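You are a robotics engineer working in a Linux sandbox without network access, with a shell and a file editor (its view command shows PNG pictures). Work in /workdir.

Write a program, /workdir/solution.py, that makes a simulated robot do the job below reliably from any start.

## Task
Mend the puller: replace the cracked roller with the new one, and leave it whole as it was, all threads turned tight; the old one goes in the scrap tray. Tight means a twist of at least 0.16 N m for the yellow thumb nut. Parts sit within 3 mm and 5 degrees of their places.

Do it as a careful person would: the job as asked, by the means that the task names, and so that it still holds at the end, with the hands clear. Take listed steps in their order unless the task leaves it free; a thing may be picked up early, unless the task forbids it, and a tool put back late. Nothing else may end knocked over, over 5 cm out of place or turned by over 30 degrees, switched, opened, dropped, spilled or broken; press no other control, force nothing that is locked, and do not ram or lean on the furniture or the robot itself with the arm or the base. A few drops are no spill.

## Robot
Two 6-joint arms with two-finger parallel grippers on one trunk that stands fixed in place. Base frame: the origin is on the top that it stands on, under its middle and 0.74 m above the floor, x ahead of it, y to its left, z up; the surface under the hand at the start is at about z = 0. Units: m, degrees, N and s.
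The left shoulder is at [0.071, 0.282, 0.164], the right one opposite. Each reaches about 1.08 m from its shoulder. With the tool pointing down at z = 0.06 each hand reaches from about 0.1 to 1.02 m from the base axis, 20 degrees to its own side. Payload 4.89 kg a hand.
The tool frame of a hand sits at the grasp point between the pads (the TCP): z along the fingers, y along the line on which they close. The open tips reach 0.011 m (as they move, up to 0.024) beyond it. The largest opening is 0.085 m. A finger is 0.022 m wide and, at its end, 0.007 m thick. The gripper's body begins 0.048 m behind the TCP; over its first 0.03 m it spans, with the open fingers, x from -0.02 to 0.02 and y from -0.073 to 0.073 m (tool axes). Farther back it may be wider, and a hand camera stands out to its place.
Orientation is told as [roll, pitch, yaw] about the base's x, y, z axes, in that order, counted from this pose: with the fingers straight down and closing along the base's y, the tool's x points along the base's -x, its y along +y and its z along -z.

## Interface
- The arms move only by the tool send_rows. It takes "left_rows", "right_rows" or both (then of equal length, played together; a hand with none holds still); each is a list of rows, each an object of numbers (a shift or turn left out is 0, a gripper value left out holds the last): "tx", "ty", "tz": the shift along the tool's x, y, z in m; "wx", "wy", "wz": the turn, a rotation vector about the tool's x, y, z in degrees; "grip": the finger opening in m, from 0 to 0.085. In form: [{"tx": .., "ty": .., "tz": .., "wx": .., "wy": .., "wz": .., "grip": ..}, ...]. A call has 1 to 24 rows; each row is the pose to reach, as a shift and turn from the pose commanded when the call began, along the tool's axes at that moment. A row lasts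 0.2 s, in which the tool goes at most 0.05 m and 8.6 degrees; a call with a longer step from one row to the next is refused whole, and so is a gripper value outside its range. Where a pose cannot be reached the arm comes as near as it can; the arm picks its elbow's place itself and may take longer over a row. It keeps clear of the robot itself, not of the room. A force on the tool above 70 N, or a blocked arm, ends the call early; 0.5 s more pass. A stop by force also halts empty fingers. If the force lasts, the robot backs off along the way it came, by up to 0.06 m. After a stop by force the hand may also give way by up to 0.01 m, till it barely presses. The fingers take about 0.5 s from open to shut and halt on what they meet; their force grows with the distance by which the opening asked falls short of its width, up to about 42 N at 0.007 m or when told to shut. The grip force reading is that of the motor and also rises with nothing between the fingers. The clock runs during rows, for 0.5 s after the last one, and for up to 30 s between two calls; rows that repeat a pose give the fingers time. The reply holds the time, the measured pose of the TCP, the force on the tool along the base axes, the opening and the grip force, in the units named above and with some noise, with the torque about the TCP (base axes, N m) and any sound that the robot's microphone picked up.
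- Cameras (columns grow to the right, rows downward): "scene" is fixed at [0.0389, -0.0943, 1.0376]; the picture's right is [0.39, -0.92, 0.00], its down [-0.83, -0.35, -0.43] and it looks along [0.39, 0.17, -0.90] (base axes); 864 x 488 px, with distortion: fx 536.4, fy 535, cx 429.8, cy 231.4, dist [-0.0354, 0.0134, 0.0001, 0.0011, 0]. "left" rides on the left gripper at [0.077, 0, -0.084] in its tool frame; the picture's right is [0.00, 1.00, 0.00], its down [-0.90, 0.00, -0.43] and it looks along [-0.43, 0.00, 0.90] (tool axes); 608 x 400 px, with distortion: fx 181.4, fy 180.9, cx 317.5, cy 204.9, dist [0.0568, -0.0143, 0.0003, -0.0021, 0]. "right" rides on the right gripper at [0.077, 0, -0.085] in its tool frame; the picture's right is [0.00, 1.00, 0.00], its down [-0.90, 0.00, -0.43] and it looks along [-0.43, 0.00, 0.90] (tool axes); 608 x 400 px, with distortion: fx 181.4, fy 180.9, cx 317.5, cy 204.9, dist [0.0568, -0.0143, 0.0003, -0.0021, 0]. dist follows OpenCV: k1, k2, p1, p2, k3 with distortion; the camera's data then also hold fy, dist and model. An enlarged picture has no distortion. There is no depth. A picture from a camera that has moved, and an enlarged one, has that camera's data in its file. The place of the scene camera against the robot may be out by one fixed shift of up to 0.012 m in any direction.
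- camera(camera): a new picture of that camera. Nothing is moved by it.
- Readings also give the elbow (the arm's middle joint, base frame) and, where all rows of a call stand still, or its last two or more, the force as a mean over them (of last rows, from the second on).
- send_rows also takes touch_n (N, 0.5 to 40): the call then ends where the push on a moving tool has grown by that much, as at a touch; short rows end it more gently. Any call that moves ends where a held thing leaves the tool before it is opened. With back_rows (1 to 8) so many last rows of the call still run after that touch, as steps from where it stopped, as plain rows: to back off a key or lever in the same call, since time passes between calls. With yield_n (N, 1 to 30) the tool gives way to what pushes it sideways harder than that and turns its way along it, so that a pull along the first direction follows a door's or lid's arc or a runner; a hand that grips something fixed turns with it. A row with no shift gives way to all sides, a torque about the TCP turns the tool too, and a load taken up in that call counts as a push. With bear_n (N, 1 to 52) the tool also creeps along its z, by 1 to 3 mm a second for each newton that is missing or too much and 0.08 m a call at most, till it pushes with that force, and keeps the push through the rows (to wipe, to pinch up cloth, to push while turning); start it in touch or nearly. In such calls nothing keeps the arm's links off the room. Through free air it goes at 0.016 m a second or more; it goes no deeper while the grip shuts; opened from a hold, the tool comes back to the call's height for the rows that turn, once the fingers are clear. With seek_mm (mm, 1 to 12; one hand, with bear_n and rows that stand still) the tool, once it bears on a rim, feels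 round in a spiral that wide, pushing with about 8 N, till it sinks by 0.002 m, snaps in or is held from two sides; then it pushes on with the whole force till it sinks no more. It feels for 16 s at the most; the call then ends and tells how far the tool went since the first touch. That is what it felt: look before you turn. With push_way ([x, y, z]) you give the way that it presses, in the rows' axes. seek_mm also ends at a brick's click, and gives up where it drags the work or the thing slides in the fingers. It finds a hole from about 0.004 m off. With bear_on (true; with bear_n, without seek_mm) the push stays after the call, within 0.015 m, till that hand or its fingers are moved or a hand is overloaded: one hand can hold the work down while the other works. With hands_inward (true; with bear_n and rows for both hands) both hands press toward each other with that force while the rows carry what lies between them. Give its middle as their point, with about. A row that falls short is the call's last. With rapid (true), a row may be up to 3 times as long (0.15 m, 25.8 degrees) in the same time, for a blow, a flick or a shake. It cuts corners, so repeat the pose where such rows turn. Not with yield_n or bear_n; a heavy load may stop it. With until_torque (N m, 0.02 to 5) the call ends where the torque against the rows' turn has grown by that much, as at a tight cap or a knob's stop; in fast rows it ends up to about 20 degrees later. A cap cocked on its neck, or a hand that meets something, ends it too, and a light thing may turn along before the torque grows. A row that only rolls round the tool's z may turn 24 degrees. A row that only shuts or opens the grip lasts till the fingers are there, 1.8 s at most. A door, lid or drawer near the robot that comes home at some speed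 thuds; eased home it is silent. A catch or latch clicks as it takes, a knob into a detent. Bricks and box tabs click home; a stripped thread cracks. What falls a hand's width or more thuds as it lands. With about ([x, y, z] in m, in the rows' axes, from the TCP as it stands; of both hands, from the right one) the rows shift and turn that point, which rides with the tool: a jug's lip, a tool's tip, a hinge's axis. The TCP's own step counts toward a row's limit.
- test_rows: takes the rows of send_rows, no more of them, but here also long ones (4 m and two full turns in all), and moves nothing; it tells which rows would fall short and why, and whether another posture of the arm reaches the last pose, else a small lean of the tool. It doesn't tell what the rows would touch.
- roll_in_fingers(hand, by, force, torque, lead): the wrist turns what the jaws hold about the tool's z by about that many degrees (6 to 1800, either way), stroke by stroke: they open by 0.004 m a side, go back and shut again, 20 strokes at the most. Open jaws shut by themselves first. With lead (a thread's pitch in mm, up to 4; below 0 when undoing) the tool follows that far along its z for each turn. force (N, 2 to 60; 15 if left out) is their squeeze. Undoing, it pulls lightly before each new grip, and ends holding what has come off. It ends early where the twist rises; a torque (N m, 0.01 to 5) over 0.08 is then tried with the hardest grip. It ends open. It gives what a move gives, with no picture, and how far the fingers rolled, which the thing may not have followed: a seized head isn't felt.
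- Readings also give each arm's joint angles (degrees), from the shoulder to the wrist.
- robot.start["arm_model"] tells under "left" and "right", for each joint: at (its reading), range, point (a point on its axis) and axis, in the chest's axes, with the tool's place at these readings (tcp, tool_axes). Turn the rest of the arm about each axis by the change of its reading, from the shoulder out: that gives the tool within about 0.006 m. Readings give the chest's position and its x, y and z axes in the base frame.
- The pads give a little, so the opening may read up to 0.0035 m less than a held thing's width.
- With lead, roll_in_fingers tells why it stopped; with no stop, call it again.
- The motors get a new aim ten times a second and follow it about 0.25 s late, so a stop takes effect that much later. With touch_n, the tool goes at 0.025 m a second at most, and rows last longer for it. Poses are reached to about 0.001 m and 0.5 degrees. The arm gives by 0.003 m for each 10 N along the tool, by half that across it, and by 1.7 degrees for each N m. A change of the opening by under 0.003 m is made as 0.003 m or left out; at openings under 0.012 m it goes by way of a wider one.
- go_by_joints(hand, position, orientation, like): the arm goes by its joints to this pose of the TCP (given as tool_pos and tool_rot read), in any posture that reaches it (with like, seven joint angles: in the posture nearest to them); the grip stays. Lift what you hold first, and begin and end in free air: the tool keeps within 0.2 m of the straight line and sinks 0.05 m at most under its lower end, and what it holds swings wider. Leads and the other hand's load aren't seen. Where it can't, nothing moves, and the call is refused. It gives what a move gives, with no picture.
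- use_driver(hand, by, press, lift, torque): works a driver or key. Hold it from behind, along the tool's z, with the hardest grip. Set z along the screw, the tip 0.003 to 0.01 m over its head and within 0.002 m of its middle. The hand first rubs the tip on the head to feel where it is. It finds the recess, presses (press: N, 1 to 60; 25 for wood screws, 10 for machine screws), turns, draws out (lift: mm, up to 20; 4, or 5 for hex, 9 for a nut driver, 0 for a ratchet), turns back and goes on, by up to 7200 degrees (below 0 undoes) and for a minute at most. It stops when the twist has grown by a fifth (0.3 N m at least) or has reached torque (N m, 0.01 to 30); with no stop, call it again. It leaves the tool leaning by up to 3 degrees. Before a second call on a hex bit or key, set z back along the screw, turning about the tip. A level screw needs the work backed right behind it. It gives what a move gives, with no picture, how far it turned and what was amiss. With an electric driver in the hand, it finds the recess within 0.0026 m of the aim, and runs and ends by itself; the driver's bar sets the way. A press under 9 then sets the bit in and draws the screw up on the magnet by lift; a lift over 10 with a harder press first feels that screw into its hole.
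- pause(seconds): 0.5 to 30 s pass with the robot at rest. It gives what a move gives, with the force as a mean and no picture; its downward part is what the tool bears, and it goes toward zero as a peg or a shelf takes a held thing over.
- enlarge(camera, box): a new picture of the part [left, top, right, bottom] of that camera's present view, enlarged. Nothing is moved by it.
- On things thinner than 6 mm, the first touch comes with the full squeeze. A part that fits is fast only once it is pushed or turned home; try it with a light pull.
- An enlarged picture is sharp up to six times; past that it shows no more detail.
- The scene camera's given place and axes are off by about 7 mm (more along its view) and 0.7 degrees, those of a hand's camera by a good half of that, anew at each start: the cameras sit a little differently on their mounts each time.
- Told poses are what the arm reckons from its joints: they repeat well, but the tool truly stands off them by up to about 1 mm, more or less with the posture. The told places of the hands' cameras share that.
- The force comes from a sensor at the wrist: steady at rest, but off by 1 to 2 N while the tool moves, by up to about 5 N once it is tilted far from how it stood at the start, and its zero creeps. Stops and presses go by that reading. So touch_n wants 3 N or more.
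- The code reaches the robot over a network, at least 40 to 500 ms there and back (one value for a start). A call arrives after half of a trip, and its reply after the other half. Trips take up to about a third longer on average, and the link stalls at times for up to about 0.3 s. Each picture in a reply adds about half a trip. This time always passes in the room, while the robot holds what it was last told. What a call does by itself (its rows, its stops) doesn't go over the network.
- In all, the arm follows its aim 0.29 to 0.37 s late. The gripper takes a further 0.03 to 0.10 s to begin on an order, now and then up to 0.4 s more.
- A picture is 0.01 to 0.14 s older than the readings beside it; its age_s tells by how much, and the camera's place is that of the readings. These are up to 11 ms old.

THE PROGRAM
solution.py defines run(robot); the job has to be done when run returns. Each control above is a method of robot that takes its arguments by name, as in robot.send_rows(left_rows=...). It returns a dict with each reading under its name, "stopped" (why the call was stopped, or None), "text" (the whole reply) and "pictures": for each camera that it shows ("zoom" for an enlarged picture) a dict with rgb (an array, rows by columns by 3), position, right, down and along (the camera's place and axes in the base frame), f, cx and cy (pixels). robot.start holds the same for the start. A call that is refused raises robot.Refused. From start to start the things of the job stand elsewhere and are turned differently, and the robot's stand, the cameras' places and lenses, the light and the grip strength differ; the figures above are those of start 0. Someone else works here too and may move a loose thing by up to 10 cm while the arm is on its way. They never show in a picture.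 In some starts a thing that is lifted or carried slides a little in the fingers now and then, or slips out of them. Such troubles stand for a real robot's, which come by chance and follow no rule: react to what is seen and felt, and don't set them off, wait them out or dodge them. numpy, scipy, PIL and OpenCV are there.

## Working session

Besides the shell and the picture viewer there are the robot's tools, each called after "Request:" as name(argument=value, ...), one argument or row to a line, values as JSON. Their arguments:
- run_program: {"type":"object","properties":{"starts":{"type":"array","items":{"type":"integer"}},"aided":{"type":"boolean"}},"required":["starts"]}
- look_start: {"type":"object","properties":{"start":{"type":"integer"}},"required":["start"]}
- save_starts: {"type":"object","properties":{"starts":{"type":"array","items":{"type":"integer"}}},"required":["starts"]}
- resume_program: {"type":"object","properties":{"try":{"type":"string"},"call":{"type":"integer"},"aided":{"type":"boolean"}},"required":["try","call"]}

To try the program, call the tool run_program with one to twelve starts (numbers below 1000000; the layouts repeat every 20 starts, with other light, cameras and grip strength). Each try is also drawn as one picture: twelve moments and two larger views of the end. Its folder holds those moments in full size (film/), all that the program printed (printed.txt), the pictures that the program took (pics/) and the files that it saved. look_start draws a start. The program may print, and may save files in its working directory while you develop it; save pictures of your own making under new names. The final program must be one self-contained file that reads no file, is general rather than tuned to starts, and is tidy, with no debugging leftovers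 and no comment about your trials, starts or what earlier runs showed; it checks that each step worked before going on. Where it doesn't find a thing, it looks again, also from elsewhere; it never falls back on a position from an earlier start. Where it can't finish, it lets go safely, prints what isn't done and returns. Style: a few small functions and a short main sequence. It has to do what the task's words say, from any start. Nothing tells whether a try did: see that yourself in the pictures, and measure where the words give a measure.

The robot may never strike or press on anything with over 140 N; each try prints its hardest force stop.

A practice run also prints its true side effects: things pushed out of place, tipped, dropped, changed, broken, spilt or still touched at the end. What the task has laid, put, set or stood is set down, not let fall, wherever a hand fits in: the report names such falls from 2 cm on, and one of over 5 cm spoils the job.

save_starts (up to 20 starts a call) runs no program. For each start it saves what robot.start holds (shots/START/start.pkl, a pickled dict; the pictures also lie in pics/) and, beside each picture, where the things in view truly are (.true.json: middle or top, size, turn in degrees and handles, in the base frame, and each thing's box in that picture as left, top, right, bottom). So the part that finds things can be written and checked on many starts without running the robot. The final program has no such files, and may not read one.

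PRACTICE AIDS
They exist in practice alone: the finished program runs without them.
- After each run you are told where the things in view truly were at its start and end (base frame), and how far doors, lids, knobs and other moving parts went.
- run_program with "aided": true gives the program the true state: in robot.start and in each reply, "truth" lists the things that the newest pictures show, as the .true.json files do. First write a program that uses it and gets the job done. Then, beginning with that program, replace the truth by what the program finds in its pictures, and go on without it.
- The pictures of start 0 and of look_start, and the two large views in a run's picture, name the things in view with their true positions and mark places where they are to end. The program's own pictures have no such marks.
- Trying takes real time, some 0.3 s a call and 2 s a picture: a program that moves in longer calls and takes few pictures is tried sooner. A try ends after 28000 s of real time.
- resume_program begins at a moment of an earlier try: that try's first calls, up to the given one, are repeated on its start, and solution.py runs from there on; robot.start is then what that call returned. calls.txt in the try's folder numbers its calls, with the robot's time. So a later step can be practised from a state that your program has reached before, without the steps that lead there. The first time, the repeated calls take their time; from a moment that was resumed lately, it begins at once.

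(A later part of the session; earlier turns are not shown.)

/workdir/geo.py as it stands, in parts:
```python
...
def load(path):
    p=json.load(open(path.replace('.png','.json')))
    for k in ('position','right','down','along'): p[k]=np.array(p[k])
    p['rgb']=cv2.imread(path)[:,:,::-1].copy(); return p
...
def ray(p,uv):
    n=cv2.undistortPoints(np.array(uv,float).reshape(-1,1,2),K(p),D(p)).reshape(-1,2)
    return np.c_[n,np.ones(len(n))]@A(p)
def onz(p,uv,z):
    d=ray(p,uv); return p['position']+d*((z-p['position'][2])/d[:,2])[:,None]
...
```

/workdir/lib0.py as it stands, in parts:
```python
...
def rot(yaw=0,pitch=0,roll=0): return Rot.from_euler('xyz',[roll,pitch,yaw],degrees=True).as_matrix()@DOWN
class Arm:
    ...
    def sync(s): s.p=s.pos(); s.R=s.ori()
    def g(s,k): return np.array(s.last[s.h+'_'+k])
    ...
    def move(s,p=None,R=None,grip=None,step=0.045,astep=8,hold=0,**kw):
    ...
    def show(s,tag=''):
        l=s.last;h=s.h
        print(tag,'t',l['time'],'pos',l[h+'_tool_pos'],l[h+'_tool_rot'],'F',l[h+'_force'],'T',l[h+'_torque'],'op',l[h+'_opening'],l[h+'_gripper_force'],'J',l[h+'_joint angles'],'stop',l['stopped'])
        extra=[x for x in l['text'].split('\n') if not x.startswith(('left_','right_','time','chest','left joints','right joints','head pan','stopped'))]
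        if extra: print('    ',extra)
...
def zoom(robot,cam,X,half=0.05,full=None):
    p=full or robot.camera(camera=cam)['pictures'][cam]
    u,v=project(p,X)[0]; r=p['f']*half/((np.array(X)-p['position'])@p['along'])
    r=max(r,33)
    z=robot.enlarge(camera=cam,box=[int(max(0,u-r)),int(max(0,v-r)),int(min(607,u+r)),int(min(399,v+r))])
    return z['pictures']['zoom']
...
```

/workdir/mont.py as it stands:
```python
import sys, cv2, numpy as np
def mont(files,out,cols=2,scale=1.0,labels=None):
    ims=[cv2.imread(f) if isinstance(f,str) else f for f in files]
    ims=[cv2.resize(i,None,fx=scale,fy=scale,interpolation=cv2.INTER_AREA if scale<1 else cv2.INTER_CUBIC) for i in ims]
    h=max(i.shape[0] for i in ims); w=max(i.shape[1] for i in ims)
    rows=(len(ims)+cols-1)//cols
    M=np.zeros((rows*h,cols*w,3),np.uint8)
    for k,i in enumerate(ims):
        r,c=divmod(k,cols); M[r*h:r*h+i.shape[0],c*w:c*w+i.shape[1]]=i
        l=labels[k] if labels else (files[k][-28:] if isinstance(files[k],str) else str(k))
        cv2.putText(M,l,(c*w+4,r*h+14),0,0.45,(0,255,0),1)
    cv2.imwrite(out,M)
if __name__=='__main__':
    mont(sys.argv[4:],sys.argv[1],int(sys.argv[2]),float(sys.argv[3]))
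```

Request:
resume_program(
  try="runs/019_start0",
  call=156,
  aided=true,
)

```text
start 0: the program ran to its end; ended at 509 s after 7 calls; force stops 0; side effects: none; picture: runs/024_start0/film.png
truly, at the start (base frame, m): new roller middle [0.343, 0.23, 0.02], turned 41.0 degrees; guide flange middle [0.3, 0.024, 0.098], turned -90.0 degrees; yellow thumb nut middle [0.3, 0.024, 0.114], turned -90.0 degrees; cracked roller middle [0.3, 0.024, 0.07], turned -90.0 degrees; scrap tray top [0.3, -0.27, 0.004], turned 90.0 degrees; leaflet middle [0.546, -0.043, 0.133], turned -93.0 degrees; thread cone middle [0.453, -0.4, 0.068], turned 3.0 degrees; scrap tray middle [0.3, -0.27, 0.015], turned -90.0 degrees
truly, at the end (base frame, m): new roller middle [0.3, 0.024, 0.07], turned 30.0 degrees; guide flange middle [0.299, 0.023, 0.098], turned -90.0 degrees; yellow thumb nut middle [0.3, 0.024, 0.114], turned 79.0 degrees; cracked roller middle [0.38, 0.13, 0.02], turned -90.0 degrees; scrap tray top [0.3, -0.27, 0.004], turned 90.0 degrees; leaflet middle [0.546, -0.043, 0.133], turned -93.0 degrees; thread cone middle [0.453, -0.4, 0.068], turned 3.0 degrees; scrap tray middle [0.3, -0.27, 0.015], turned -90.0 degrees
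318 248 [0.2997 0.0347 0.1148] [0.3017 0.1484 0.1274]
```

Request:
resume_program(
  try="runs/018_start0",
  call=157,
  aided=true,
)

```text
start 0: the program ran to its end; ended at 513 s after 7 calls; force stops 0; side effects: none; picture: runs/025_start0/film.png
truly, at the start (base frame, m): new roller middle [0.343, 0.23, 0.02], turned 41.0 degrees; guide flange middle [0.3, 0.024, 0.098], turned -90.0 degrees; yellow thumb nut middle [0.3, 0.024, 0.114], turned -90.0 degrees; cracked roller middle [0.3, 0.024, 0.07], turned -90.0 degrees; scrap tray top [0.3, -0.27, 0.004], turned 90.0 degrees; leaflet middle [0.546, -0.043, 0.133], turned -93.0 degrees; thread cone middle [0.453, -0.4, 0.068], turned 3.0 degrees; scrap tray middle [0.3, -0.27, 0.015], turned -90.0 degrees
truly, at the end (base frame, m): new roller middle [0.3, 0.024, 0.07], turned 31.0 degrees; guide flange middle [0.212, 0.129, 0.008], turned -90.0 degrees; yellow thumb nut middle [0.3, 0.024, 0.114], turned -11.0 degrees; cracked roller middle [0.38, 0.13, 0.02], turned -90.0 degrees; scrap tray top [0.3, -0.27, 0.004], turned 90.0 degrees; leaflet middle [0.546, -0.043, 0.133], turned -93.0 degrees; thread cone middle [0.453, -0.4, 0.068], turned 3.0 degrees; scrap tray middle [0.3, -0.27, 0.015], turned -90.0 degrees
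318 248 [0.2996 0.0337 0.1155] [0.3005 0.1477 0.1265]
```

```bash
cd /workdir; python3 mont.py v/a.png 3 1.0 runs/02[345]_start0/pics/*zoom.png
```

```text
(no output)
```

View /workdir/v/a.png

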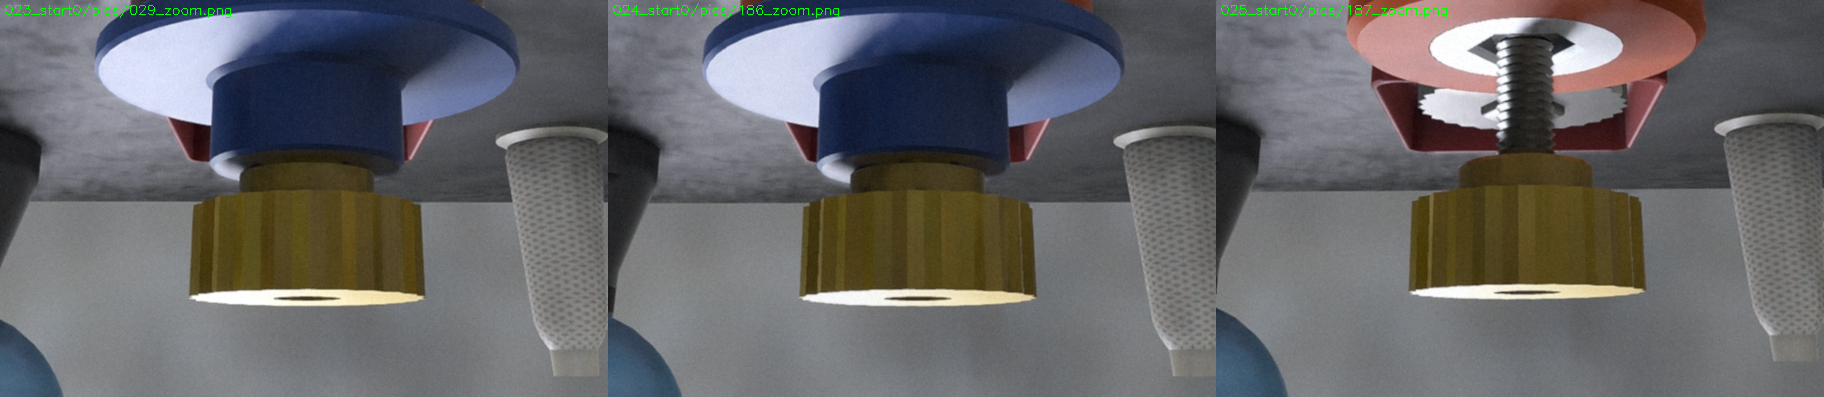

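```bash
cd /workdir; python3 - <<'E'
from geo import *
import glob
for f in sorted(glob.glob('runs/02[345]_start0/pics/*zoom.png')):
    p=load(f); g=p['rgb'].astype(float).mean(2)
    # hole
    sub=g[280:312,270:350]; thr=(np.percentile(sub,90)+np.percentile(sub,5))/2
    m=(sub<thr).astype(np.uint8); n,l,st,c=cv2.connectedComponentsWithStats(m)
    k=[i for i in range(1,n) if 50<st[i,2]<75 and st[i,3]<12][0]
    uv=c[k]+[270,280]; d=ray(p,uv)[0]; t=(0.024-p['position'][1])/d[1]; X=p['position']+t*d
    # horizon at left
    col=cv2.GaussianBlur(g,(0,0),1)[170:220,90:150].mean(1); e=np.diff(col); i=e.argmax(); v=170+i+.5+0.5*(e[i-1]-e[i+1])/(e[i-1]-2*e[i]+e[i+1])
    h=ray(p,[120,v])[0]; h/=np.linalg.norm(h)
    print(f,uv,X*1000,h, onz(p,[120,v],0))
E
```

```text
runs/023_start0/pics/029_zoom.png [306.84 298.  ] [301.0539  24.     119.1552] [-0.1914 -0.9683 -0.1605] [[ 0.1485 -0.6204  0.    ]]
runs/024_start0/pics/186_zoom.png [309.4271 298.2714] [301.0011  24.     119.1706] [-0.2035 -0.9659 -0.1602] [[ 0.1397 -0.6204  0.    ]]
runs/025_start0/pics/187_zoom.png [310.8198 292.0058] [301.0549  24.     119.2573] [-0.1951 -0.9678 -0.1593] [[ 0.1455 -0.6206  0.    ]]
```

```bash
cd /workdir; cut -c1-260 runs/019_start0/printed.txt | head -24; awk '$2>274 && $2<305' runs/019_start0/calls.txt | tr '\n' ';'
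```

```text
grip t 279.7 pos [0.21, 0.131, 0.0291] [0.2, 0.0, -90.4] F [-0.5, -0.3, 0.1] T [0.06, -0.07, -0.02] op 0.0247 41.6 J [38.4, -4.7, 0.0, 148.6, 144.1, 90.1, -52.1] stop None
     new roller [0.3, 0.024, 0.07] 30.0 0
     guide flange [0.299, 0.023, 0.158] -90.0 0
     yellow thumb nut [0.19, 0.03, 0.008] 90.0 0
     cracked roller [0.38, 0.13, 0.02] -90.0 0
flange t 287.4 pos [0.2997, 0.0243, 0.1191] [0.3, 0.0, -90.4] F [0.7, -0.5, 1.0] T [-0.01, 0.04, -0.01] op 0.0247 41.9 J [42.0, 3.1, 0.0, 122.4, 125.7, 90.1, -48.4] stop stopped in row 11 (left hand): the force on the tool changed by as much as was asked; the 
     new roller [0.3, 0.024, 0.07] 30.0 0
     guide flange [0.299, 0.023, 0.098] -90.0 0
     yellow thumb nut [0.19, 0.03, 0.008] 90.0 0
     cracked roller [0.38, 0.13, 0.02] -90.0 0
grip t 294.0 pos [0.1892, 0.0295, 0.0259] [-0.1, -0.1, -89.9] F [-1.4, 0.1, 3.1] T [-0.03, -0.07, 0.0] op 0.0299 42.3 J [52.6, 7.9, 0.0, 136.1, 144.0, 89.8, -37.3] stop None
     new roller [0.3, 0.024, 0.07] 30.0 0
     guide flange [0.299, 0.023, 0.098] -90.0 0
     yellow thumb nut [0.3, 0.024, 0.162] 90.0 0
     cracked roller [0.38, 0.13, 0.02] -90.0 0
nut on t 300.5 pos [0.3002, 0.024, 0.1395] [-0.1, 0.0, -89.8] F [0.0, -0.4, 1.1] T [0.06, -0.09, 0.01] op 0.0299 42.0 J [41.9, 1.4, 0.0, 120.5, 121.9, 90.0, -47.9] stop stopped in row 7 (left hand): the force on the tool changed by as much as was asked; the co
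on [0.3001 0.0241 0.1395] [  0.    0.1 -89.9] -0.03 0.7 [(0.098, -90.0), (0.122, 90.0)]
roll t 364.3 pos [0.2999, 0.024, 0.1356] [-0.4, 0.3, 170.1] F [0.0, 0.2, -0.3] T [-0.03, -0.01, 0.01] op 0.0445 0.1 J [42.2, 1.8, 0.0, 120.8, 122.7, 90.5, -147.7] stop None
     ['fingers rolled: 1000.0', 'strokes: 7']
rolled [0.2999 0.024  0.1356] [ -0.4   0.3 170.1] 0.02 -0.4 [(0.098, -90.0), (0.118, 170.0)]
roll t 428.9 pos [0.2999, 0.0243, 0.1323] [-0.1, 0.0, 170.3] F [-0.6, 0.0, -0.7] T [0.0, -0.11, -0.02] op 0.0445 0.0 J [42.0, 2.0, 0.0, 121.1, 123.1, 90.1, -147.7] stop None
     ['fingers rolled: 900.0', 'strokes: 6']
rolled [0.2999 0.0243 0.1323] [ -0.1   0.  170.3] -0.02 -0.6 [(0.098, -90.0), (0.115, -9.0)]
roll t 465.5 pos [0.3001, 0.0242, 0.1308] [0.0, -0.5, -59.1] F [-0.3, 0.0, -0.6] T [-0.01, -0.04, -0.02] op 0.0439 0.0 J [41.9, 1.9, 0.0, 121.7, 124.0, 89.9, -17.3] stop the twist at the wrist rose to the torque asked for
75 274.4 s send_rows;76 275.5 s send_rows;77 276.9 s send_rows;78 278.6 s send_rows;79 279.7 s send_rows;80 281.9 s send_rows;81 283.4 s send_rows;82 283.5 s camera;83 283.6 s enlarge;84 284.5 s send_rows;85 287.4 s send_rows;86 288.5 s send_rows;87 288.6 s camera;88 288.7 s enlarge;89 289.8 s send_rows;90 291.1 s send_rows;91 292.7 s send_rows;92 294.0 s send_rows;93 296.3 s send_rows;94 297.5 s send_rows;95 297.6 s camera;96 297.7 s enlarge;97 298.6 s send_rows;98 300.5 s send_rows;99 301.6 s pause;100 301.7 s camera;
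```

```bash
cd /workdir; cat > body.py <<'E'
S=np.array([0.3,0.024])
def at(xy,z): return [xy[0],xy[1],z]
def st(robot,L,tag):
    L.last=robot.pause(seconds=0.5); r=robot.camera(camera='left')
    print(tag,L.g('tool_pos'),L.g('tool_rot'),L.g('force'),L.g('torque'),[(t['centre'],t['yaw']) for t in r['truth'] if t['name'] in('guide flange',)],[x for x in L.last['text'].split('\n') if 'sound' in x or 'hear' in x])
def run(robot):
    L=Arm(robot,'left')
    z=L.p[2]
    for d in (0,0.5,1,2,3,0,-1,-2,-4,-6,-9,-12,-14,-6,0,0.5,1,2,3,5,0):
        L.move(at(L.p,z+d/1000),step=0.002); 
        if 'click' in L.last['text']: print(L.last['text'])
        st(robot,L,d)
E
cat lib0.py body.py > solution.py
```

```text
(no output)
```

Request:
resume_program(
  try="runs/019_start0",
  call=85,
  aided=true,
)

```text
start 0: the program ran to its end; ended at 334 s after 63 calls; force stops 0; side effects: wp flange is still touched; picture: runs/026_start0/film.png
truly, at the start (base frame, m): new roller middle [0.343, 0.23, 0.02], turned 41.0 degrees; guide flange middle [0.3, 0.024, 0.098], turned -90.0 degrees; yellow thumb nut middle [0.3, 0.024, 0.114], turned -90.0 degrees; cracked roller middle [0.3, 0.024, 0.07], turned -90.0 degrees; scrap tray top [0.3, -0.27, 0.004], turned 90.0 degrees; leaflet middle [0.546, -0.043, 0.133], turned -93.0 degrees; thread cone middle [0.453, -0.4, 0.068], turned 3.0 degrees; scrap tray middle [0.3, -0.27, 0.015], turned -90.0 degrees
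truly, at the end (base frame, m): new roller middle [0.3, 0.024, 0.07], turned 30.0 degrees; guide flange middle [0.3, 0.023, 0.099], turned -90.0 degrees; yellow thumb nut middle [0.19, 0.03, 0.008], turned 90.0 degrees; cracked roller middle [0.38, 0.13, 0.02], turned -90.0 degrees; scrap tray top [0.3, -0.27, 0.004], turned 90.0 degrees; leaflet middle [0.546, -0.043, 0.133], turned -93.0 degrees; thread cone middle [0.453, -0.4, 0.068], turned 3.0 degrees; scrap tray middle [0.3, -0.27, 0.015], turned -90.0 degrees
0 [0.2996 0.0243 0.119 ] [  0.2   0.  -90.4] [ 0.1 -0.1  0.4] [ 0.   -0.01 -0.01] [([0.299, 0.023, 0.098], -90.0)] []
0.5 [0.2996 0.0243 0.119 ] [  0.2   0.  -90.4] [ 0.5 -0.1  0.1] [0.   0.05 0.  ] [([0.299, 0.023, 0.098], -90.0)] []
1 [0.2993 0.0245 0.12  ] [  0.2   0.  -90.4] [-0.3 -0.4  0. ] [ 0.06 -0.04 -0.01] [([0.299, 0.023, 0.099], -90.0)] []
2 [0.2994 0.0243 0.1208] [  0.2   0.  -90.4] [-0.3 -0.4 -0.1] [ 0.04 -0.07 -0.01] [([0.299, 0.023, 0.1], -90.0)] []
3 [0.2996 0.0243 0.1217] [  0.2   0.  -90.4] [ 0.4  0.  -0.4] [-0.02  0.05 -0.02] [([0.299, 0.023, 0.101], -90.0)] []
0 [0.2997 0.0244 0.1196] [  0.2   0.  -90.4] [ 0.4  0.  -0.3] [-0.02  0.06 -0.02] [([0.3, 0.023, 0.098], -90.0)] []
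-1 [0.2997 0.0244 0.1191] [  0.2   0.  -90.4] [1.  0.  2.9] [-0.01  0.12 -0.03] [([0.3, 0.023, 0.098], -90.0)] []
-2 [0.2998 0.0243 0.1191] [  0.2   0.  -90.4] [ 0.  -0.2  4.8] [ 0.07  0.06 -0.05] [([0.3, 0.023, 0.098], -90.0)] []
-4 [0.2999 0.0243 0.1191] [  0.2   0.  -90.4] [-1.1  2.  11. ] [ 0.08  0.15 -0.02] [([0.3, 0.023, 0.098], -90.0)] []
-6 [0.2999 0.0243 0.1191] [  0.2   0.  -90.4] [-2.2  2.2 15.9] [ 0.2   0.05 -0.02] [([0.3, 0.023, 0.098], -90.0)] []
-9 [0.2999 0.0243 0.119 ] [  0.3  -0.1 -90.4] [-3.6  4.7 25.2] [ 0.15  0.29 -0.05] [([0.3, 0.023, 0.098], -90.0)] []
-12 [0.2999 0.0243 0.119 ] [  0.3  -0.1 -90.5] [-5.4  6.4 31.7] [ 0.1   0.25 -0.03] [([0.3, 0.023, 0.098], -90.0)] []
-14 [0.2998 0.0242 0.1178] [  0.2   0.  -90.4] [-5.5  6.1 33.8] [0.2  0.33 0.01] [([0.3, 0.023, 0.098], -90.0)] []
-6 [0.2998 0.0241 0.1178] [  0.1   0.  -90.4] [-2.   2.9 13.9] [-0.18  0.18 -0.07] [([0.3, 0.023, 0.098], -90.0)] []
0 [0.2997 0.0241 0.1185] [  0.2   0.  -90.4] [ 0.1  0.2 -1.6] [-0.03  0.01 -0.03] [([0.3, 0.023, 0.099], -90.0)] []
0.5 [0.2996 0.0243 0.1192] [  0.2   0.  -90.4] [-0.6  0.1 -1.4] [-0.03 -0.08 -0.03] [([0.3, 0.023, 0.099], -90.0)] []
1 [0.2998 0.0241 0.1195] [  0.2   0.  -90.4] [-0.7  0.2 -1.6] [-0.03 -0.1  -0.03] [([0.3, 0.023, 0.1], -90.0)] []
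2 [0.2997 0.0242 0.1203] [  0.2   0.  -90.4] [-0.6  0.1 -1.9] [-0.02 -0.09 -0.04] [([0.3, 0.023, 0.1], -90.0)] []
3 [0.2996 0.024  0.122 ] [  0.2   0.  -90.4] [ 0.2 -0.2 -2. ] [ 0.    0.03 -0.04] [([0.3, 0.023, 0.102], -90.0)] []
5 [0.2997 0.0242 0.1233] [  0.2   0.  -90.4] [-0.6 -0.2 -1.8] [ 0.02 -0.09 -0.03] [([0.3, 0.023, 0.104], -90.0)] []
0 [0.2997 0.024  0.1192] [  0.2   0.  -90.4] [ 0.   0.4 -0.5] [-0.07 -0.02 -0.03] [([0.3, 0.023, 0.099], -90.0)] []
```

```bash
cd /workdir; awk '$2>228 && $2<252' runs/018_start0/calls.txt | tr '\n' ';'; cat > body.py <<'E'
S=np.array([0.3,0.024])
def at(xy,z): return [xy[0],xy[1],z]
def st(robot,L,tag):
    L.last=robot.pause(seconds=0.5); r=robot.camera(camera='left')
    print(tag,L.g('tool_pos'),L.g('tool_rot'),L.g('force'),L.g('torque'),[(t['centre'],t['yaw']) for t in r['truth'] if t['name'] in('guide flange',)],[x for x in L.last['text'].split('\n') if 'sound' in x or 'hear' in x])
def run(robot):
    L=Arm(robot,'left')
    p=L.p.copy()
    for d in ((0,0,0),(1,0,0),(2,0,0),(3,0,0),(0,0,0),(-1,0,0),(-2,0,0),(-3,0,0),(0,0,0),(0,0,1),(0,0,2),(0,0,3),(0,0,5),(0,0,0),(0,0,-2),(0,0,0)):
        L.move(p+np.array(d)/1000,step=0.002); 
        if 'click' in L.last['text']: print(L.last['text'])
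        st(robot,L,d)
E
cat lib0.py body.py > solution.py
```

```text
38 228.6 s send_rows;39 230.0 s send_rows;40 231.1 s send_rows;41 232.4 s send_rows;42 233.7 s send_rows;43 234.9 s send_rows;44 236.4 s send_rows;45 236.5 s camera;46 236.6 s enlarge;47 238.1 s send_rows;48 239.6 s send_rows;49 241.1 s send_rows;50 242.2 s send_rows;51 243.6 s send_rows;52 245.1 s send_rows;53 246.6 s send_rows;54 248.0 s send_rows;55 249.9 s send_rows;56 251.6 s send_rows;
```

Request:
resume_program(
  try="runs/018_start0",
  call=43,
  aided=true,
)

```text
start 0: the program ran to its end; ended at 269 s after 48 calls; force stops 0; side effects: wp flange is still touched; picture: runs/027_start0/film.png
truly, at the start (base frame, m): new roller middle [0.343, 0.23, 0.02], turned 41.0 degrees; guide flange middle [0.3, 0.024, 0.098], turned -90.0 degrees; yellow thumb nut middle [0.3, 0.024, 0.114], turned -90.0 degrees; cracked roller middle [0.3, 0.024, 0.07], turned -90.0 degrees; scrap tray top [0.3, -0.27, 0.004], turned 90.0 degrees; leaflet middle [0.546, -0.043, 0.133], turned -93.0 degrees; thread cone middle [0.453, -0.4, 0.068], turned 3.0 degrees; scrap tray middle [0.3, -0.27, 0.015], turned -90.0 degrees
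truly, at the end (base frame, m): new roller middle [0.343, 0.23, 0.02], turned 41.0 degrees; guide flange middle [0.3, 0.023, 0.098], turned -90.0 degrees; yellow thumb nut middle [0.19, 0.03, 0.008], turned 90.0 degrees; cracked roller middle [0.3, 0.024, 0.07], turned -90.0 degrees; scrap tray top [0.3, -0.27, 0.004], turned 90.0 degrees; leaflet middle [0.546, -0.043, 0.133], turned -93.0 degrees; thread cone middle [0.453, -0.4, 0.068], turned 3.0 degrees; scrap tray middle [0.3, -0.27, 0.015], turned -90.0 degrees
(0, 0, 0) [0.3002 0.0241 0.1196] [  0.   -0.1 -89.9] [-0.2  0.4  0.6] [-0.11 -0.04 -0.02] [([0.3, 0.024, 0.098], -90.0)] []
(1, 0, 0) [0.3008 0.0239 0.1195] [  0.    0.  -89.9] [-2.7  1.3  0.7] [ 0.01 -0.05 -0.03] [([0.301, 0.024, 0.098], -90.0)] []
(2, 0, 0) [0.3009 0.0239 0.1196] [ -0.2   0.  -90. ] [-8.1  1.1  1.3] [-0.01 -0.01 -0.03] [([0.301, 0.024, 0.098], -90.0)] []
(3, 0, 0) [0.3009 0.0239 0.1196] [ -0.2   0.  -90. ] [-8.   0.8  1.8] [ 0.02  0.01 -0.03] [([0.301, 0.024, 0.098], -90.0)] []
(0, 0, 0) [0.3008 0.0239 0.1195] [  0.    0.  -89.9] [-0.8  0.1 -0.1] [ 0.   -0.07 -0.03] [([0.301, 0.024, 0.098], -90.0)] []
(-1, 0, 0) [0.2993 0.0244 0.1197] [  0.    0.  -89.9] [ 0.2 -0.4  0.3] [ 0.04  0.03 -0.02] [([0.299, 0.024, 0.098], -90.0)] []
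(-2, 0, 0) [0.2992 0.0242 0.1198] [  0.1   0.  -89.9] [3.  0.3 0. ] [ 0.04  0.02 -0.01] [([0.299, 0.024, 0.098], -90.0)] []
(-3, 0, 0) [0.2992 0.0241 0.1198] [  0.1   0.  -89.9] [2.7 0.3 0.2] [ 0.04 -0.03 -0.01] [([0.299, 0.024, 0.098], -90.0)] []
(0, 0, 0) [0.3007 0.0237 0.1196] [  0.    0.  -89.9] [0.1 0.1 0.2] [-0.04  0.01 -0.03] [([0.301, 0.023, 0.098], -90.0)] []
(0, 0, 1) [0.3007 0.0236 0.1205] [  0.    0.  -89.9] [ 0.3 -0.1 -0.3] [-0.01  0.01 -0.03] [([0.301, 0.023, 0.099], -90.0)] []
(0, 0, 2) [0.3007 0.0236 0.1214] [  0.    0.  -89.9] [-0.4  0.4 -0.5] [-0.09 -0.09 -0.03] [([0.301, 0.023, 0.1], -90.0)] []
(0, 0, 3) [0.3005 0.0235 0.1222] [  0.    0.  -89.9] [-0.3  0.2 -0.2] [-0.04 -0.08 -0.04] [([0.3, 0.023, 0.101], -90.0)] []
(0, 0, 5) [0.3004 0.0239 0.1242] [  0.    0.  -89.9] [-0.1 -0.1  0. ] [ 0.   -0.04 -0.02] [([0.3, 0.023, 0.103], -90.0)] []
(0, 0, 0) [0.3005 0.0235 0.1199] [  0.    0.  -89.9] [-0.1  0.6  0.2] [-0.1  -0.03 -0.01] [([0.301, 0.023, 0.098], -90.0)] []
(0, 0, -2) [0.3005 0.0234 0.1196] [  0.    0.  -89.9] [-0.8  1.5  6.4] [-0.05  0.03 -0.02] [([0.3, 0.023, 0.098], -90.0)] []
(0, 0, 0) [0.3005 0.0234 0.1196] [  0.    0.  -89.9] [0.  0.7 0.4] [-0.12 -0.02 -0.02] [([0.3, 0.023, 0.098], -90.0)] []
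```

Request:
resume_program(
  try="runs/019_start0",
  call=85,
  aided=true,
)

```text
start 0: the program ran to its end; ended at 322 s after 48 calls; force stops 0; side effects: wp flange is still touched; picture: runs/028_start0/film.png
truly, at the start (base frame, m): new roller middle [0.343, 0.23, 0.02], turned 41.0 degrees; guide flange middle [0.3, 0.024, 0.098], turned -90.0 degrees; yellow thumb nut middle [0.3, 0.024, 0.114], turned -90.0 degrees; cracked roller middle [0.3, 0.024, 0.07], turned -90.0 degrees; scrap tray top [0.3, -0.27, 0.004], turned 90.0 degrees; leaflet middle [0.546, -0.043, 0.133], turned -93.0 degrees; thread cone middle [0.453, -0.4, 0.068], turned 3.0 degrees; scrap tray middle [0.3, -0.27, 0.015], turned -90.0 degrees
truly, at the end (base frame, m): new roller middle [0.3, 0.024, 0.07], turned 30.0 degrees; guide flange middle [0.299, 0.024, 0.098], turned -90.0 degrees; yellow thumb nut middle [0.19, 0.03, 0.008], turned 90.0 degrees; cracked roller middle [0.38, 0.13, 0.02], turned -90.0 degrees; scrap tray top [0.3, -0.27, 0.004], turned 90.0 degrees; leaflet middle [0.546, -0.043, 0.133], turned -93.0 degrees; thread cone middle [0.453, -0.4, 0.068], turned 3.0 degrees; scrap tray middle [0.3, -0.27, 0.015], turned -90.0 degrees
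(0, 0, 0) [0.2996 0.0243 0.119 ] [  0.2   0.  -90.4] [ 0.1 -0.1  0.4] [ 0.   -0.01 -0.01] [([0.299, 0.023, 0.098], -90.0)] []
(1, 0, 0) [0.3004 0.0248 0.1192] [  0.2   0.  -90.4] [ 0.3 -0.6  0. ] [0.07 0.01 0.  ] [([0.3, 0.024, 0.098], -90.0)] []
(2, 0, 0) [0.3008 0.0246 0.1192] [  0.1   0.  -90.4] [-3.3  0.9  1.3] [ 0.09  0.02 -0.03] [([0.301, 0.024, 0.098], -90.0)] []
(3, 0, 0) [0.3008 0.0246 0.1193] [  0.1   0.  -90.5] [-4.2  1.3  1.5] [ 0.1   0.05 -0.03] [([0.301, 0.024, 0.098], -90.0)] []
(0, 0, 0) [0.2999 0.0243 0.1192] [  0.2   0.  -90.4] [ 0.5 -0.2  0.2] [ 0.03  0.05 -0.03] [([0.3, 0.023, 0.098], -90.0)] []
(-1, 0, 0) [0.2991 0.0249 0.1191] [  0.4   0.  -90.4] [ 3.4  0.8 -0.3] [ 0.05 -0.02 -0.02] [([0.299, 0.024, 0.098], -90.0)] []
(-2, 0, 0) [0.2991 0.0248 0.1191] [  0.5   0.1 -90.3] [ 6.1  2.  -0.4] [ 0.06 -0.06 -0.01] [([0.299, 0.024, 0.098], -90.0)] []
(-3, 0, 0) [0.299  0.0249 0.1192] [  0.7   0.  -90.3] [10.   0.  -1.5] [ 0.04 -0.14 -0.01] [([0.299, 0.024, 0.098], -90.0)] []
(0, 0, 0) [0.2992 0.0249 0.1192] [  0.2   0.  -90.4] [ 0.8 -0.1  0.2] [ 0.01  0.06 -0.02] [([0.299, 0.024, 0.098], -90.0)] []
(0, 0, 1) [0.2993 0.0249 0.1201] [  0.2   0.  -90.4] [ 0.3 -0.3 -0.1] [ 0.04  0.03 -0.02] [([0.299, 0.024, 0.099], -90.0)] []
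(0, 0, 2) [0.2992 0.0249 0.1211] [  0.2   0.  -90.4] [ 0.3 -0.3  0. ] [ 0.02  0.03 -0.03] [([0.299, 0.024, 0.1], -90.0)] []
(0, 0, 3) [0.2995 0.0249 0.1219] [  0.2   0.  -90.4] [ 0.3 -0.2 -0.1] [ 0.03  0.01 -0.02] [([0.299, 0.024, 0.101], -90.0)] []
(0, 0, 5) [0.2993 0.0248 0.1241] [  0.2   0.  -90.4] [ 0.   0.3 -0.2] [-0.06 -0.03 -0.03] [([0.299, 0.024, 0.103], -90.0)] []
(0, 0, 0) [0.2993 0.0247 0.1194] [  0.2   0.  -90.4] [ 0.1 -0.3  0.2] [ 0.04 -0.01 -0.01] [([0.299, 0.024, 0.099], -90.0)] []
(0, 0, -2) [0.2993 0.0247 0.1188] [  0.2   0.  -90.4] [-0.9  1.2  5.8] [ 0.    0.03 -0.01] [([0.299, 0.024, 0.098], -90.0)] []
(0, 0, 0) [0.2993 0.0247 0.1188] [  0.2   0.  -90.4] [-0.1  0.2  0.3] [ 0.   -0.02  0.  ] [([0.299, 0.024, 0.098], -90.0)] []
```

```bash
cd /workdir; grep roll runs/019_start0/calls.txt; cat > body.py <<'E'
S=np.array([0.3,0.024])
def at(xy,z): return [xy[0],xy[1],z]
def st(robot,L,tag):
    r=robot.camera(camera='left')
    print(tag,L.g('tool_pos'),L.g('tool_rot'),L.g('force'),L.g('torque'),[(t['centre'],t['yaw']) for t in r['truth'] if t['name'] in('guide flange','yellow thumb nut')],[x for x in L.last['text'].split('\n') if 'sound' in x or 'hear' in x])
def run(robot):
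    L=Arm(robot,'left')
    for y in (-100,0,110): L.move(at(S,0.1315),rot(y))
    L.move(grip=0)
    for y in list(range(90,-111,-25))+list(range(-115,-175,-3)):
        L.move(at(S,0.1315-0.00125*(110-y)/360),rot(y),astep=4); st(robot,L,y)
    for y in list(range(-171,-140,2)):
        L.move(R=rot(y),astep=4); st(robot,L,y)
E
cat lib0.py body.py > solution.py
```

```text
20 53.8 s roll_in_fingers
23 87.9 s roll_in_fingers
26 122.7 s roll_in_fingers
27 185.0 s roll_in_fingers
30 216.2 s roll_in_fingers
101 364.3 s roll_in_fingers
104 428.9 s roll_in_fingers
107 465.5 s roll_in_fingers
```

Request:
resume_program(
  try="runs/019_start0",
  call=104,
  aided=true,
)

```text
start 0: the program ran to its end; ended at 495 s after 94 calls; force stops 0; side effects: wp nut is still touched; picture: runs/029_start0/film.png
truly, at the start (base frame, m): new roller middle [0.343, 0.23, 0.02], turned 41.0 degrees; guide flange middle [0.3, 0.024, 0.098], turned -90.0 degrees; yellow thumb nut middle [0.3, 0.024, 0.114], turned -90.0 degrees; cracked roller middle [0.3, 0.024, 0.07], turned -90.0 degrees; scrap tray top [0.3, -0.27, 0.004], turned 90.0 degrees; leaflet middle [0.546, -0.043, 0.133], turned -93.0 degrees; thread cone middle [0.453, -0.4, 0.068], turned 3.0 degrees; scrap tray middle [0.3, -0.27, 0.015], turned -90.0 degrees
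truly, at the end (base frame, m): new roller middle [0.3, 0.024, 0.07], turned 30.0 degrees; guide flange middle [0.299, 0.023, 0.098], turned -90.0 degrees; yellow thumb nut middle [0.3, 0.024, 0.114], turned 111.0 degrees; cracked roller middle [0.38, 0.13, 0.02], turned -90.0 degrees; scrap tray top [0.3, -0.27, 0.004], turned 90.0 degrees; leaflet middle [0.546, -0.043, 0.133], turned -93.0 degrees; thread cone middle [0.453, -0.4, 0.068], turned 3.0 degrees; scrap tray middle [0.3, -0.27, 0.015], turned -90.0 degrees
098], -90.0), ([0.3, 0.024, 0.114], 79.0)] []
-171 [0.2998 0.024  0.131 ] [   0.     0.  -171.6] [-0.8  0.6 -0.4] [-0.04 -0.14 -0.25] [([0.299, 0.023, 0.098], -90.0), ([0.3, 0.024, 0.114], 80.0)] []
-169 [0.2998 0.024  0.131 ] [   0.     0.1 -169. ] [-0.5  0.3 -0.1] [-0.05 -0.09 -0.05] [([0.299, 0.023, 0.098], -90.0), ([0.3, 0.024, 0.114], 82.0)] []
-167 [0.2998 0.024  0.131 ] [   0.     0.1 -166.9] [ 0.3 -0.4 -0.2] [ 0.02 -0.04 -0.05] [([0.299, 0.023, 0.098], -90.0), ([0.3, 0.024, 0.114], 85.0)] []
-165 [0.2998 0.024  0.131 ] [   0.     0.1 -164.9] [-0.9  0.5  0.5] [-0.02 -0.15 -0.05] [([0.299, 0.023, 0.098], -90.0), ([0.3, 0.024, 0.114], 87.0)] []
-163 [0.2998 0.024  0.131 ] [   0.     0.1 -163. ] [-0.9  0.8  0.7] [-0.08 -0.14 -0.06] [([0.299, 0.023, 0.098], -90.0), ([0.3, 0.024, 0.114], 89.0)] []
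-161 [0.2998 0.024  0.131 ] [   0.     0.1 -161.2] [-0.4  0.9  1.1] [-0.03  0.01 -0.05] [([0.299, 0.023, 0.098], -90.0), ([0.3, 0.024, 0.114], 90.0)] []
-159 [0.2998 0.0239 0.131 ] [   0.1    0.1 -159.3] [ 0.2  0.1 -0.3] [ 0.02  0.02 -0.06] [([0.299, 0.023, 0.098], -90.0), ([0.3, 0.024, 0.114], 92.0)] []
-157 [0.2999 0.0239 0.131 ] [   0.     0.1 -157.1] [ 0.3 -0.6 -0.5] [ 0.03 -0.06 -0.05] [([0.299, 0.023, 0.098], -90.0), ([0.3, 0.024, 0.114], 95.0)] []
-155 [0.2999 0.0239 0.1309] [   0.     0.1 -155.1] [-0.5  0.8  0.1] [-0.08 -0.08 -0.03] [([0.299, 0.023, 0.098], -90.0), ([0.3, 0.024, 0.114], 97.0)] []
-153 [0.2999 0.0239 0.1309] [   0.     0.  -153.1] [ 0.  -0.1  0.1] [ 0.16  0.07 -0.01] [([0.299, 0.023, 0.098], -90.0), ([0.3, 0.024, 0.114], 99.0)] []
-151 [0.2999 0.0239 0.1309] [   0.    -0.1 -151.2] [ 0.6 -1.2  0. ] [ 0.28  0.07 -0.05] [([0.299, 0.023, 0.098], -90.0), ([0.3, 0.024, 0.114], 101.0)] []
-149 [0.2999 0.0239 0.1309] [   0.    -0.1 -149.1] [ 1.1 -0.9 -0.1] [ 0.19  0.27 -0.04] [([0.299, 0.023, 0.098], -90.0), ([0.3, 0.024, 0.114], 103.0)] []
-147 [0.3    0.0239 0.131 ] [  -0.1   -0.1 -147. ] [-0.1 -0.4 -0.1] [ 0.19  0.09 -0.05] [([0.299, 0.023, 0.098], -90.0), ([0.3, 0.024, 0.114], 105.0)] []
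-145 [0.2999 0.0239 0.131 ] [   0.    -0.1 -145. ] [ 0.7 -0.8  0.1] [ 0.18  0.26 -0.06] [([0.299, 0.023, 0.098], -90.0), ([0.3, 0.024, 0.114], 107.0)] []
-143 [0.3    0.0239 0.131 ] [  -0.1   -0.2 -143.3] [ 0.2 -0.5  0.3] [ 0.23  0.1  -0.05] [([0.299, 0.023, 0.098], -90.0), ([0.3, 0.024, 0.114], 109.0)] []
-141 [0.3    0.0239 0.131 ] [  -0.1   -0.2 -141. ] [ 0.8 -0.2  0.2] [ 0.1   0.29 -0.05] [([0.299, 0.023, 0.098], -90.0), ([0.3, 0.024, 0.114], 111.0)] []
```

```bash
cd /workdir; cat runs/029_start0/printed.txt | cut -c1-200
```

```text
90 [0.3001 0.024  0.132 ] [-0.2  0.1 90.2] [-0.6  0.2  0.3] [-0.01 -0.08 -0.02] [([0.299, 0.023, 0.098], -90.0), ([0.3, 0.024, 0.115], -29.0)] []
65 [0.3   0.024 0.132] [-0.2  0.1 65. ] [-0.6  0.5 -0.2] [-0.08 -0.1   0.01] [([0.299, 0.023, 0.098], -90.0), ([0.3, 0.024, 0.115], -54.0)] []
40 [0.3    0.0241 0.1319] [-0.1  0.2 40.1] [ 0.  -0.1 -0.3] [0.04 0.02 0.  ] [([0.299, 0.023, 0.098], -90.0), ([0.3, 0.024, 0.115], -78.0)] []
15 [0.2999 0.0241 0.1318] [-0.1  0.  15. ] [-0.4  0.6 -0.4] [-0.11 -0.04  0.02] [([0.299, 0.023, 0.098], -90.0), ([0.3, 0.024, 0.115], -103.0)] []
-10 [0.2999 0.0242 0.1317] [-0.1  0.  -9.9] [-0.2  0.9  0.3] [-0.15  0.07  0.03] [([0.299, 0.023, 0.098], -90.0), ([0.3, 0.024, 0.115], -128.0)] []
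-35 [0.2999 0.0243 0.1316] [ -0.1   0.  -34.8] [-0.6  0.7  0. ] [-0.09 -0.05 -0.02] [([0.299, 0.023, 0.098], -90.0), ([0.3, 0.024, 0.115], -153.0)] []
-60 [0.3    0.0244 0.1315] [ -0.1   0.  -59.8] [-0.6  0.4 -0.2] [-0.03 -0.09 -0.01] [([0.299, 0.023, 0.098], -90.0), ([0.3, 0.024, 0.115], -177.0)] []
-85 [0.3001 0.0244 0.1314] [  0.    0.  -84.8] [ 2.9  2.3 -0.3] [-0.05 -0.05  0.02] [([0.299, 0.023, 0.098], -90.0), ([0.3, 0.024, 0.115], 158.0)] []
-110 [0.3002 0.0243 0.1311] [   0.1    0.1 -110.1] [2.7 2.2 0. ] [-0.09 -0.05  0.  ] [([0.299, 0.023, 0.098], -90.0), ([0.3, 0.024, 0.114], 132.0)] []
-115 [0.3002 0.0243 0.1311] [   0.1    0.1 -114.9] [2.1 1.8 0. ] [-0.07 -0.12 -0.03] [([0.299, 0.023, 0.098], -90.0), ([0.3, 0.024, 0.114], 127.0)] []
-118 [0.3002 0.0243 0.1311] [   0.1    0.1 -117.8] [2.7 1.7 0.5] [-0.01 -0.02  0.  ] [([0.299, 0.023, 0.098], -90.0), ([0.3, 0.024, 0.114], 124.0)] []
-121 [0.3003 0.0243 0.1311] [   0.1    0.1 -120.8] [ 3.   1.8 -0.2] [-0.01 -0.03  0.02] [([0.299, 0.023, 0.098], -90.0), ([0.3, 0.024, 0.114], 121.0)] []
-124 [0.3003 0.0243 0.1311] [   0.1    0.1 -123.8] [ 3.9  1.3 -0.4] [-0.02  0.08  0.01] [([0.299, 0.023, 0.098], -90.0), ([0.3, 0.024, 0.114], 118.0)] []
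-127 [0.3003 0.0243 0.1311] [   0.1    0.1 -126.8] [3.8 1.7 0.1] [-0.05  0.12  0.04] [([0.299, 0.023, 0.098], -90.0), ([0.3, 0.024, 0.114], 115.0)] []
-130 [0.3003 0.0243 0.1311] [   0.     0.1 -130.2] [2.  2.3 0.9] [-0.02 -0.01  0.03] [([0.299, 0.023, 0.098], -90.0), ([0.3, 0.024, 0.114], 112.0)] []
-133 [0.3003 0.0243 0.131 ] [   0.     0.1 -132.8] [ 3.1  1.3 -0.2] [0.12 0.08 0.02] [([0.299, 0.023, 0.098], -90.0), ([0.3, 0.024, 0.114], 109.0)] []
-136 [0.3004 0.0243 0.131 ] [   0.     0.1 -136.1] [ 3.4  1.1 -0.1] [0.14 0.1  0.02] [([0.299, 0.023, 0.098], -90.0), ([0.3, 0.024, 0.114], 106.0)] []
-139 [0.3004 0.0243 0.131 ] [   0.1    0.1 -138.9] [ 3.7  0.7 -0.6] [ 0.26  0.13 -0.01] [([0.299, 0.023, 0.098], -90.0), ([0.3, 0.024, 0.114], 103.0)] []
-142 [0.3004 0.0242 0.131 ] [   0.     0.1 -141.9] [ 2.5  2.6 -0.1] [-0.08 -0.03  0.  ] [([0.299, 0.023, 0.098], -90.0), ([0.3, 0.024, 0.114], 100.0)] []
-145 [0.3004 0.0243 0.131 ] [   0.1    0.1 -145.2] [2.7 1.3 0.2] [0.14 0.08 0.  ] [([0.299, 0.023, 0.098], -90.0), ([0.3, 0.024, 0.114], 97.0)] []
-148 [0.3004 0.0242 0.131 ] [   0.     0.1 -147.9] [3.6 1.1 0. ] [0.   0.03 0.  ] [([0.299, 0.023, 0.098], -90.0), ([0.3, 0.024, 0.114], 94.0)] []
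-151 [0.3004 0.0242 0.131 ] [   0.     0.1 -150.8] [ 3.3  1.6 -0.1] [-0.05  0.05  0.  ] [([0.299, 0.023, 0.098], -90.0), ([0.3, 0.024, 0.114], 91.0)] []
-154 [0.3004 0.0242 0.131 ] [   0.     0.1 -154.1] [ 3.3  1.1 -0.1] [0.01 0.01 0.02] [([0.299, 0.023, 0.098], -90.0), ([0.3, 0.024, 0.114], 88.0)] []
-157 [0.3004 0.0242 0.1309] [   0.     0.1 -157.1] [ 3.6  0.7 -0.7] [0.22 0.15 0.01] [([0.299, 0.023, 0.098], -90.0), ([0.3, 0.024, 0.114], 85.0)] []
-160 [0.3004 0.0241 0.1309] [  -0.1    0.2 -160. ] [ 2.9  0.1 -0.2] [ 0.41  0.03 -0.01] [([0.299, 0.023, 0.098], -90.0), ([0.3, 0.024, 0.114], 82.0)] []
-163 [0.3004 0.0241 0.1309] [  -0.1    0.3 -162.8] [2.6 0.1 0.4] [0.27 0.04 0.06] [([0.299, 0.023, 0.098], -90.0), ([0.3, 0.024, 0.114], 80.0)] []
-166 [0.2998 0.024  0.131 ] [   0.1    0.1 -165.5] [ 1.8  1.7 -0.3] [-0.05 -0.1   0.33] [([0.299, 0.023, 0.098], -90.0), ([0.3, 0.024, 0.114], 79.0)] []
-169 [0.2998 0.024  0.131 ] [   0.1    0.1 -168.4] [-0.5  0.  -0.3] [ 0.02 -0.05  0.28] [([0.299, 0.023, 0.098], -90.0), ([0.3, 0.024, 0.114], 79.0)] []
-172 [0.2998 0.024  0.131 ] [   0.1    0.  -171.7] [-1.   0.4 -0.4] [-0.04 -0.14  0.24] [([0.299, 0.023, 0.098], -90.0), ([0.3, 0.024, 0.114], 79.0)] []
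-171 [0.2998 0.024  0.131 ] [   0.     0.  -171.6] [-0.8  0.6 -0.4] [-0.04 -0.14 -0.25] [([0.299, 0.023, 0.098], -90.0), ([0.3, 0.024, 0.114], 80.0)] []
-169 [0.2998 0.024  0.131 ] [   0.     0.1 -169. ] [-0.5  0.3 -0.1] [-0.05 -0.09 -0.05] [([0.299, 0.023, 0.098], -90.0), ([0.3, 0.024, 0.114], 82.0)] []
-167 [0.2998 0.024  0.131 ] [   0.     0.1 -166.9] [ 0.3 -0.4 -0.2] [ 0.02 -0.04 -0.05] [([0.299, 0.023, 0.098], -90.0), ([0.3, 0.024, 0.114], 85.0)] []
-165 [0.2998 0.024  0.131 ] [   0.     0.1 -164.9] [-0.9  0.5  0.5] [-0.02 -0.15 -0.05] [([0.299, 0.023, 0.098], -90.0), ([0.3, 0.024, 0.114], 87.0)] []
-163 [0.2998 0.024  0.131 ] [   0.     0.1 -163. ] [-0.9  0.8  0.7] [-0.08 -0.14 -0.06] [([0.299, 0.023, 0.098], -90.0), ([0.3, 0.024, 0.114], 89.0)] []
-161 [0.2998 0.024  0.131 ] [   0.     0.1 -161.2] [-0.4  0.9  1.1] [-0.03  0.01 -0.05] [([0.299, 0.023, 0.098], -90.0), ([0.3, 0.024, 0.114], 90.0)] []
-159 [0.2998 0.0239 0.131 ] [   0.1    0.1 -159.3] [ 0.2  0.1 -0.3] [ 0.02  0.02 -0.06] [([0.299, 0.023, 0.098], -90.0), ([0.3, 0.024, 0.114], 92.0)] []
-157 [0.2999 0.0239 0.131 ] [   0.     0.1 -157.1] [ 0.3 -0.6 -0.5] [ 0.03 -0.06 -0.05] [([0.299, 0.023, 0.098], -90.0), ([0.3, 0.024, 0.114], 95.0)] []
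-155 [0.2999 0.0239 0.1309] [   0.     0.1 -155.1] [-0.5  0.8  0.1] [-0.08 -0.08 -0.03] [([0.299, 0.023, 0.098], -90.0), ([0.3, 0.024, 0.114], 97.0)] []
-153 [0.2999 0.0239 0.1309] [   0.     0.  -153.1] [ 0.  -0.1  0.1] [ 0.16  0.07 -0.01] [([0.299, 0.023, 0.098], -90.0), ([0.3, 0.024, 0.114], 99.0)] []
-151 [0.2999 0.0239 0.1309] [   0.    -0.1 -151.2] [ 0.6 -1.2  0. ] [ 0.28  0.07 -0.05] [([0.299, 0.023, 0.098], -90.0), ([0.3, 0.024, 0.114], 101.0)] []
-149 [0.2999 0.0239 0.1309] [   0.    -0.1 -149.1] [ 1.1 -0.9 -0.1] [ 0.19  0.27 -0.04] [([0.299, 0.023, 0.098], -90.0), ([0.3, 0.024, 0.114], 103.0)] []
-147 [0.3    0.0239 0.131 ] [  -0.1   -0.1 -147. ] [-0.1 -0.4 -0.1] [ 0.19  0.09 -0.05] [([0.299, 0.023, 0.098], -90.0), ([0.3, 0.024, 0.114], 105.0)] []
-145 [0.2999 0.0239 0.131 ] [   0.    -0.1 -145. ] [ 0.7 -0.8  0.1] [ 0.18  0.26 -0.06] [([0.299, 0.023, 0.098], -90.0), ([0.3, 0.024, 0.114], 107.0)] []
-143 [0.3    0.0239 0.131 ] [  -0.1   -0.2 -143.3] [ 0.2 -0.5  0.3] [ 0.23  0.1  -0.05] [([0.299, 0.023, 0.098], -90.0), ([0.3, 0.024, 0.114], 109.0)] []
-141 [0.3    0.0239 0.131 ] [  -0.1   -0.2 -141. ] [ 0.8 -0.2  0.2] [ 0.1   0.29 -0.05] [([0.299, 0.023, 0.098], -90.0), ([0.3, 0.024, 0.114], 111.0)] []
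```

```bash
cd /workdir; cat >> lib0.py <<'E'
S=np.array([0.3,0.024])
def at(xy,z): return [xy[0],xy[1],z]
def pick(L,xy,z,yaw,op,up=0.18):
    L.move(at(L.p,max(up,L.p[2]))); L.move(at(xy,up),rot(yaw),grip=op); L.move(at(xy,z),hold=1); L.move(grip=0); L.show('grip'); L.move(at(xy,up),step=0.02)
def place(L,xy,z,yaw,op,up=0.18,t=4):
    L.move(at(xy,up),rot(yaw)); L.move(at(xy,z+0.008)); L.move(at(xy,z-0.005),step=0.004,touch_n=t); L.show('placed'); L.move(grip=op); L.move(at(xy,up))
def st(robot,L,tag):
    r=robot.camera(camera='left')
    print(tag,L.g('tool_pos'),L.g('force')[2],L.g('torque')[2],[(t['centre'],t['yaw']) for t in r['truth'] if t['name'] in('guide flange','yellow thumb nut')],[x for x in L.last['text'].split('\n') if 'sound' in x or 'hear' in x])
def screw_test(robot,L):
    L.move(at(S,0.18)); L.move(at(S,0.152))
    L.move([L.p[0],L.p[1],0.13],step=0.003,touch_n=4); st(robot,L,'on')
    for k in range(2):
        L.last=robot.roll_in_fingers(hand=L.h,by=950,force=30,lead=1.25,torque=0.25); L.show('roll'); L.sync(); st(robot,L,'rolled')
    z=L.p[2]
    for y in (-100,0,110): L.move(at(S,z),rot(y))
    L.move(grip=0); st(robot,L,'shut')
    for y in list(range(90,-111,-50))+list(range(-115,-200,-5)):
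        L.move(at(S,z-0.00125*(110-y)/360),rot(y),astep=4); st(robot,L,y)
        if L.g('torque')[2]>0.33: break
    for d in (1,2,4,8,16,24,32):
        L.move(R=rot(y+d),astep=4); st(robot,L,y+d)
E
cat > body.py <<'E'
def run(robot):
    L=Arm(robot,'left')
    L.move(grip=0.045)
    pick(L,[0.1896,0.0295],0.026,-90,0.05)
    screw_test(robot,L)
E
cat lib0.py body.py > solution.py; tail -3 runs/027_start0/calls.txt
```

```text
89 268.2 s send_rows
90 269.2 s pause
91 269.3 s camera
```

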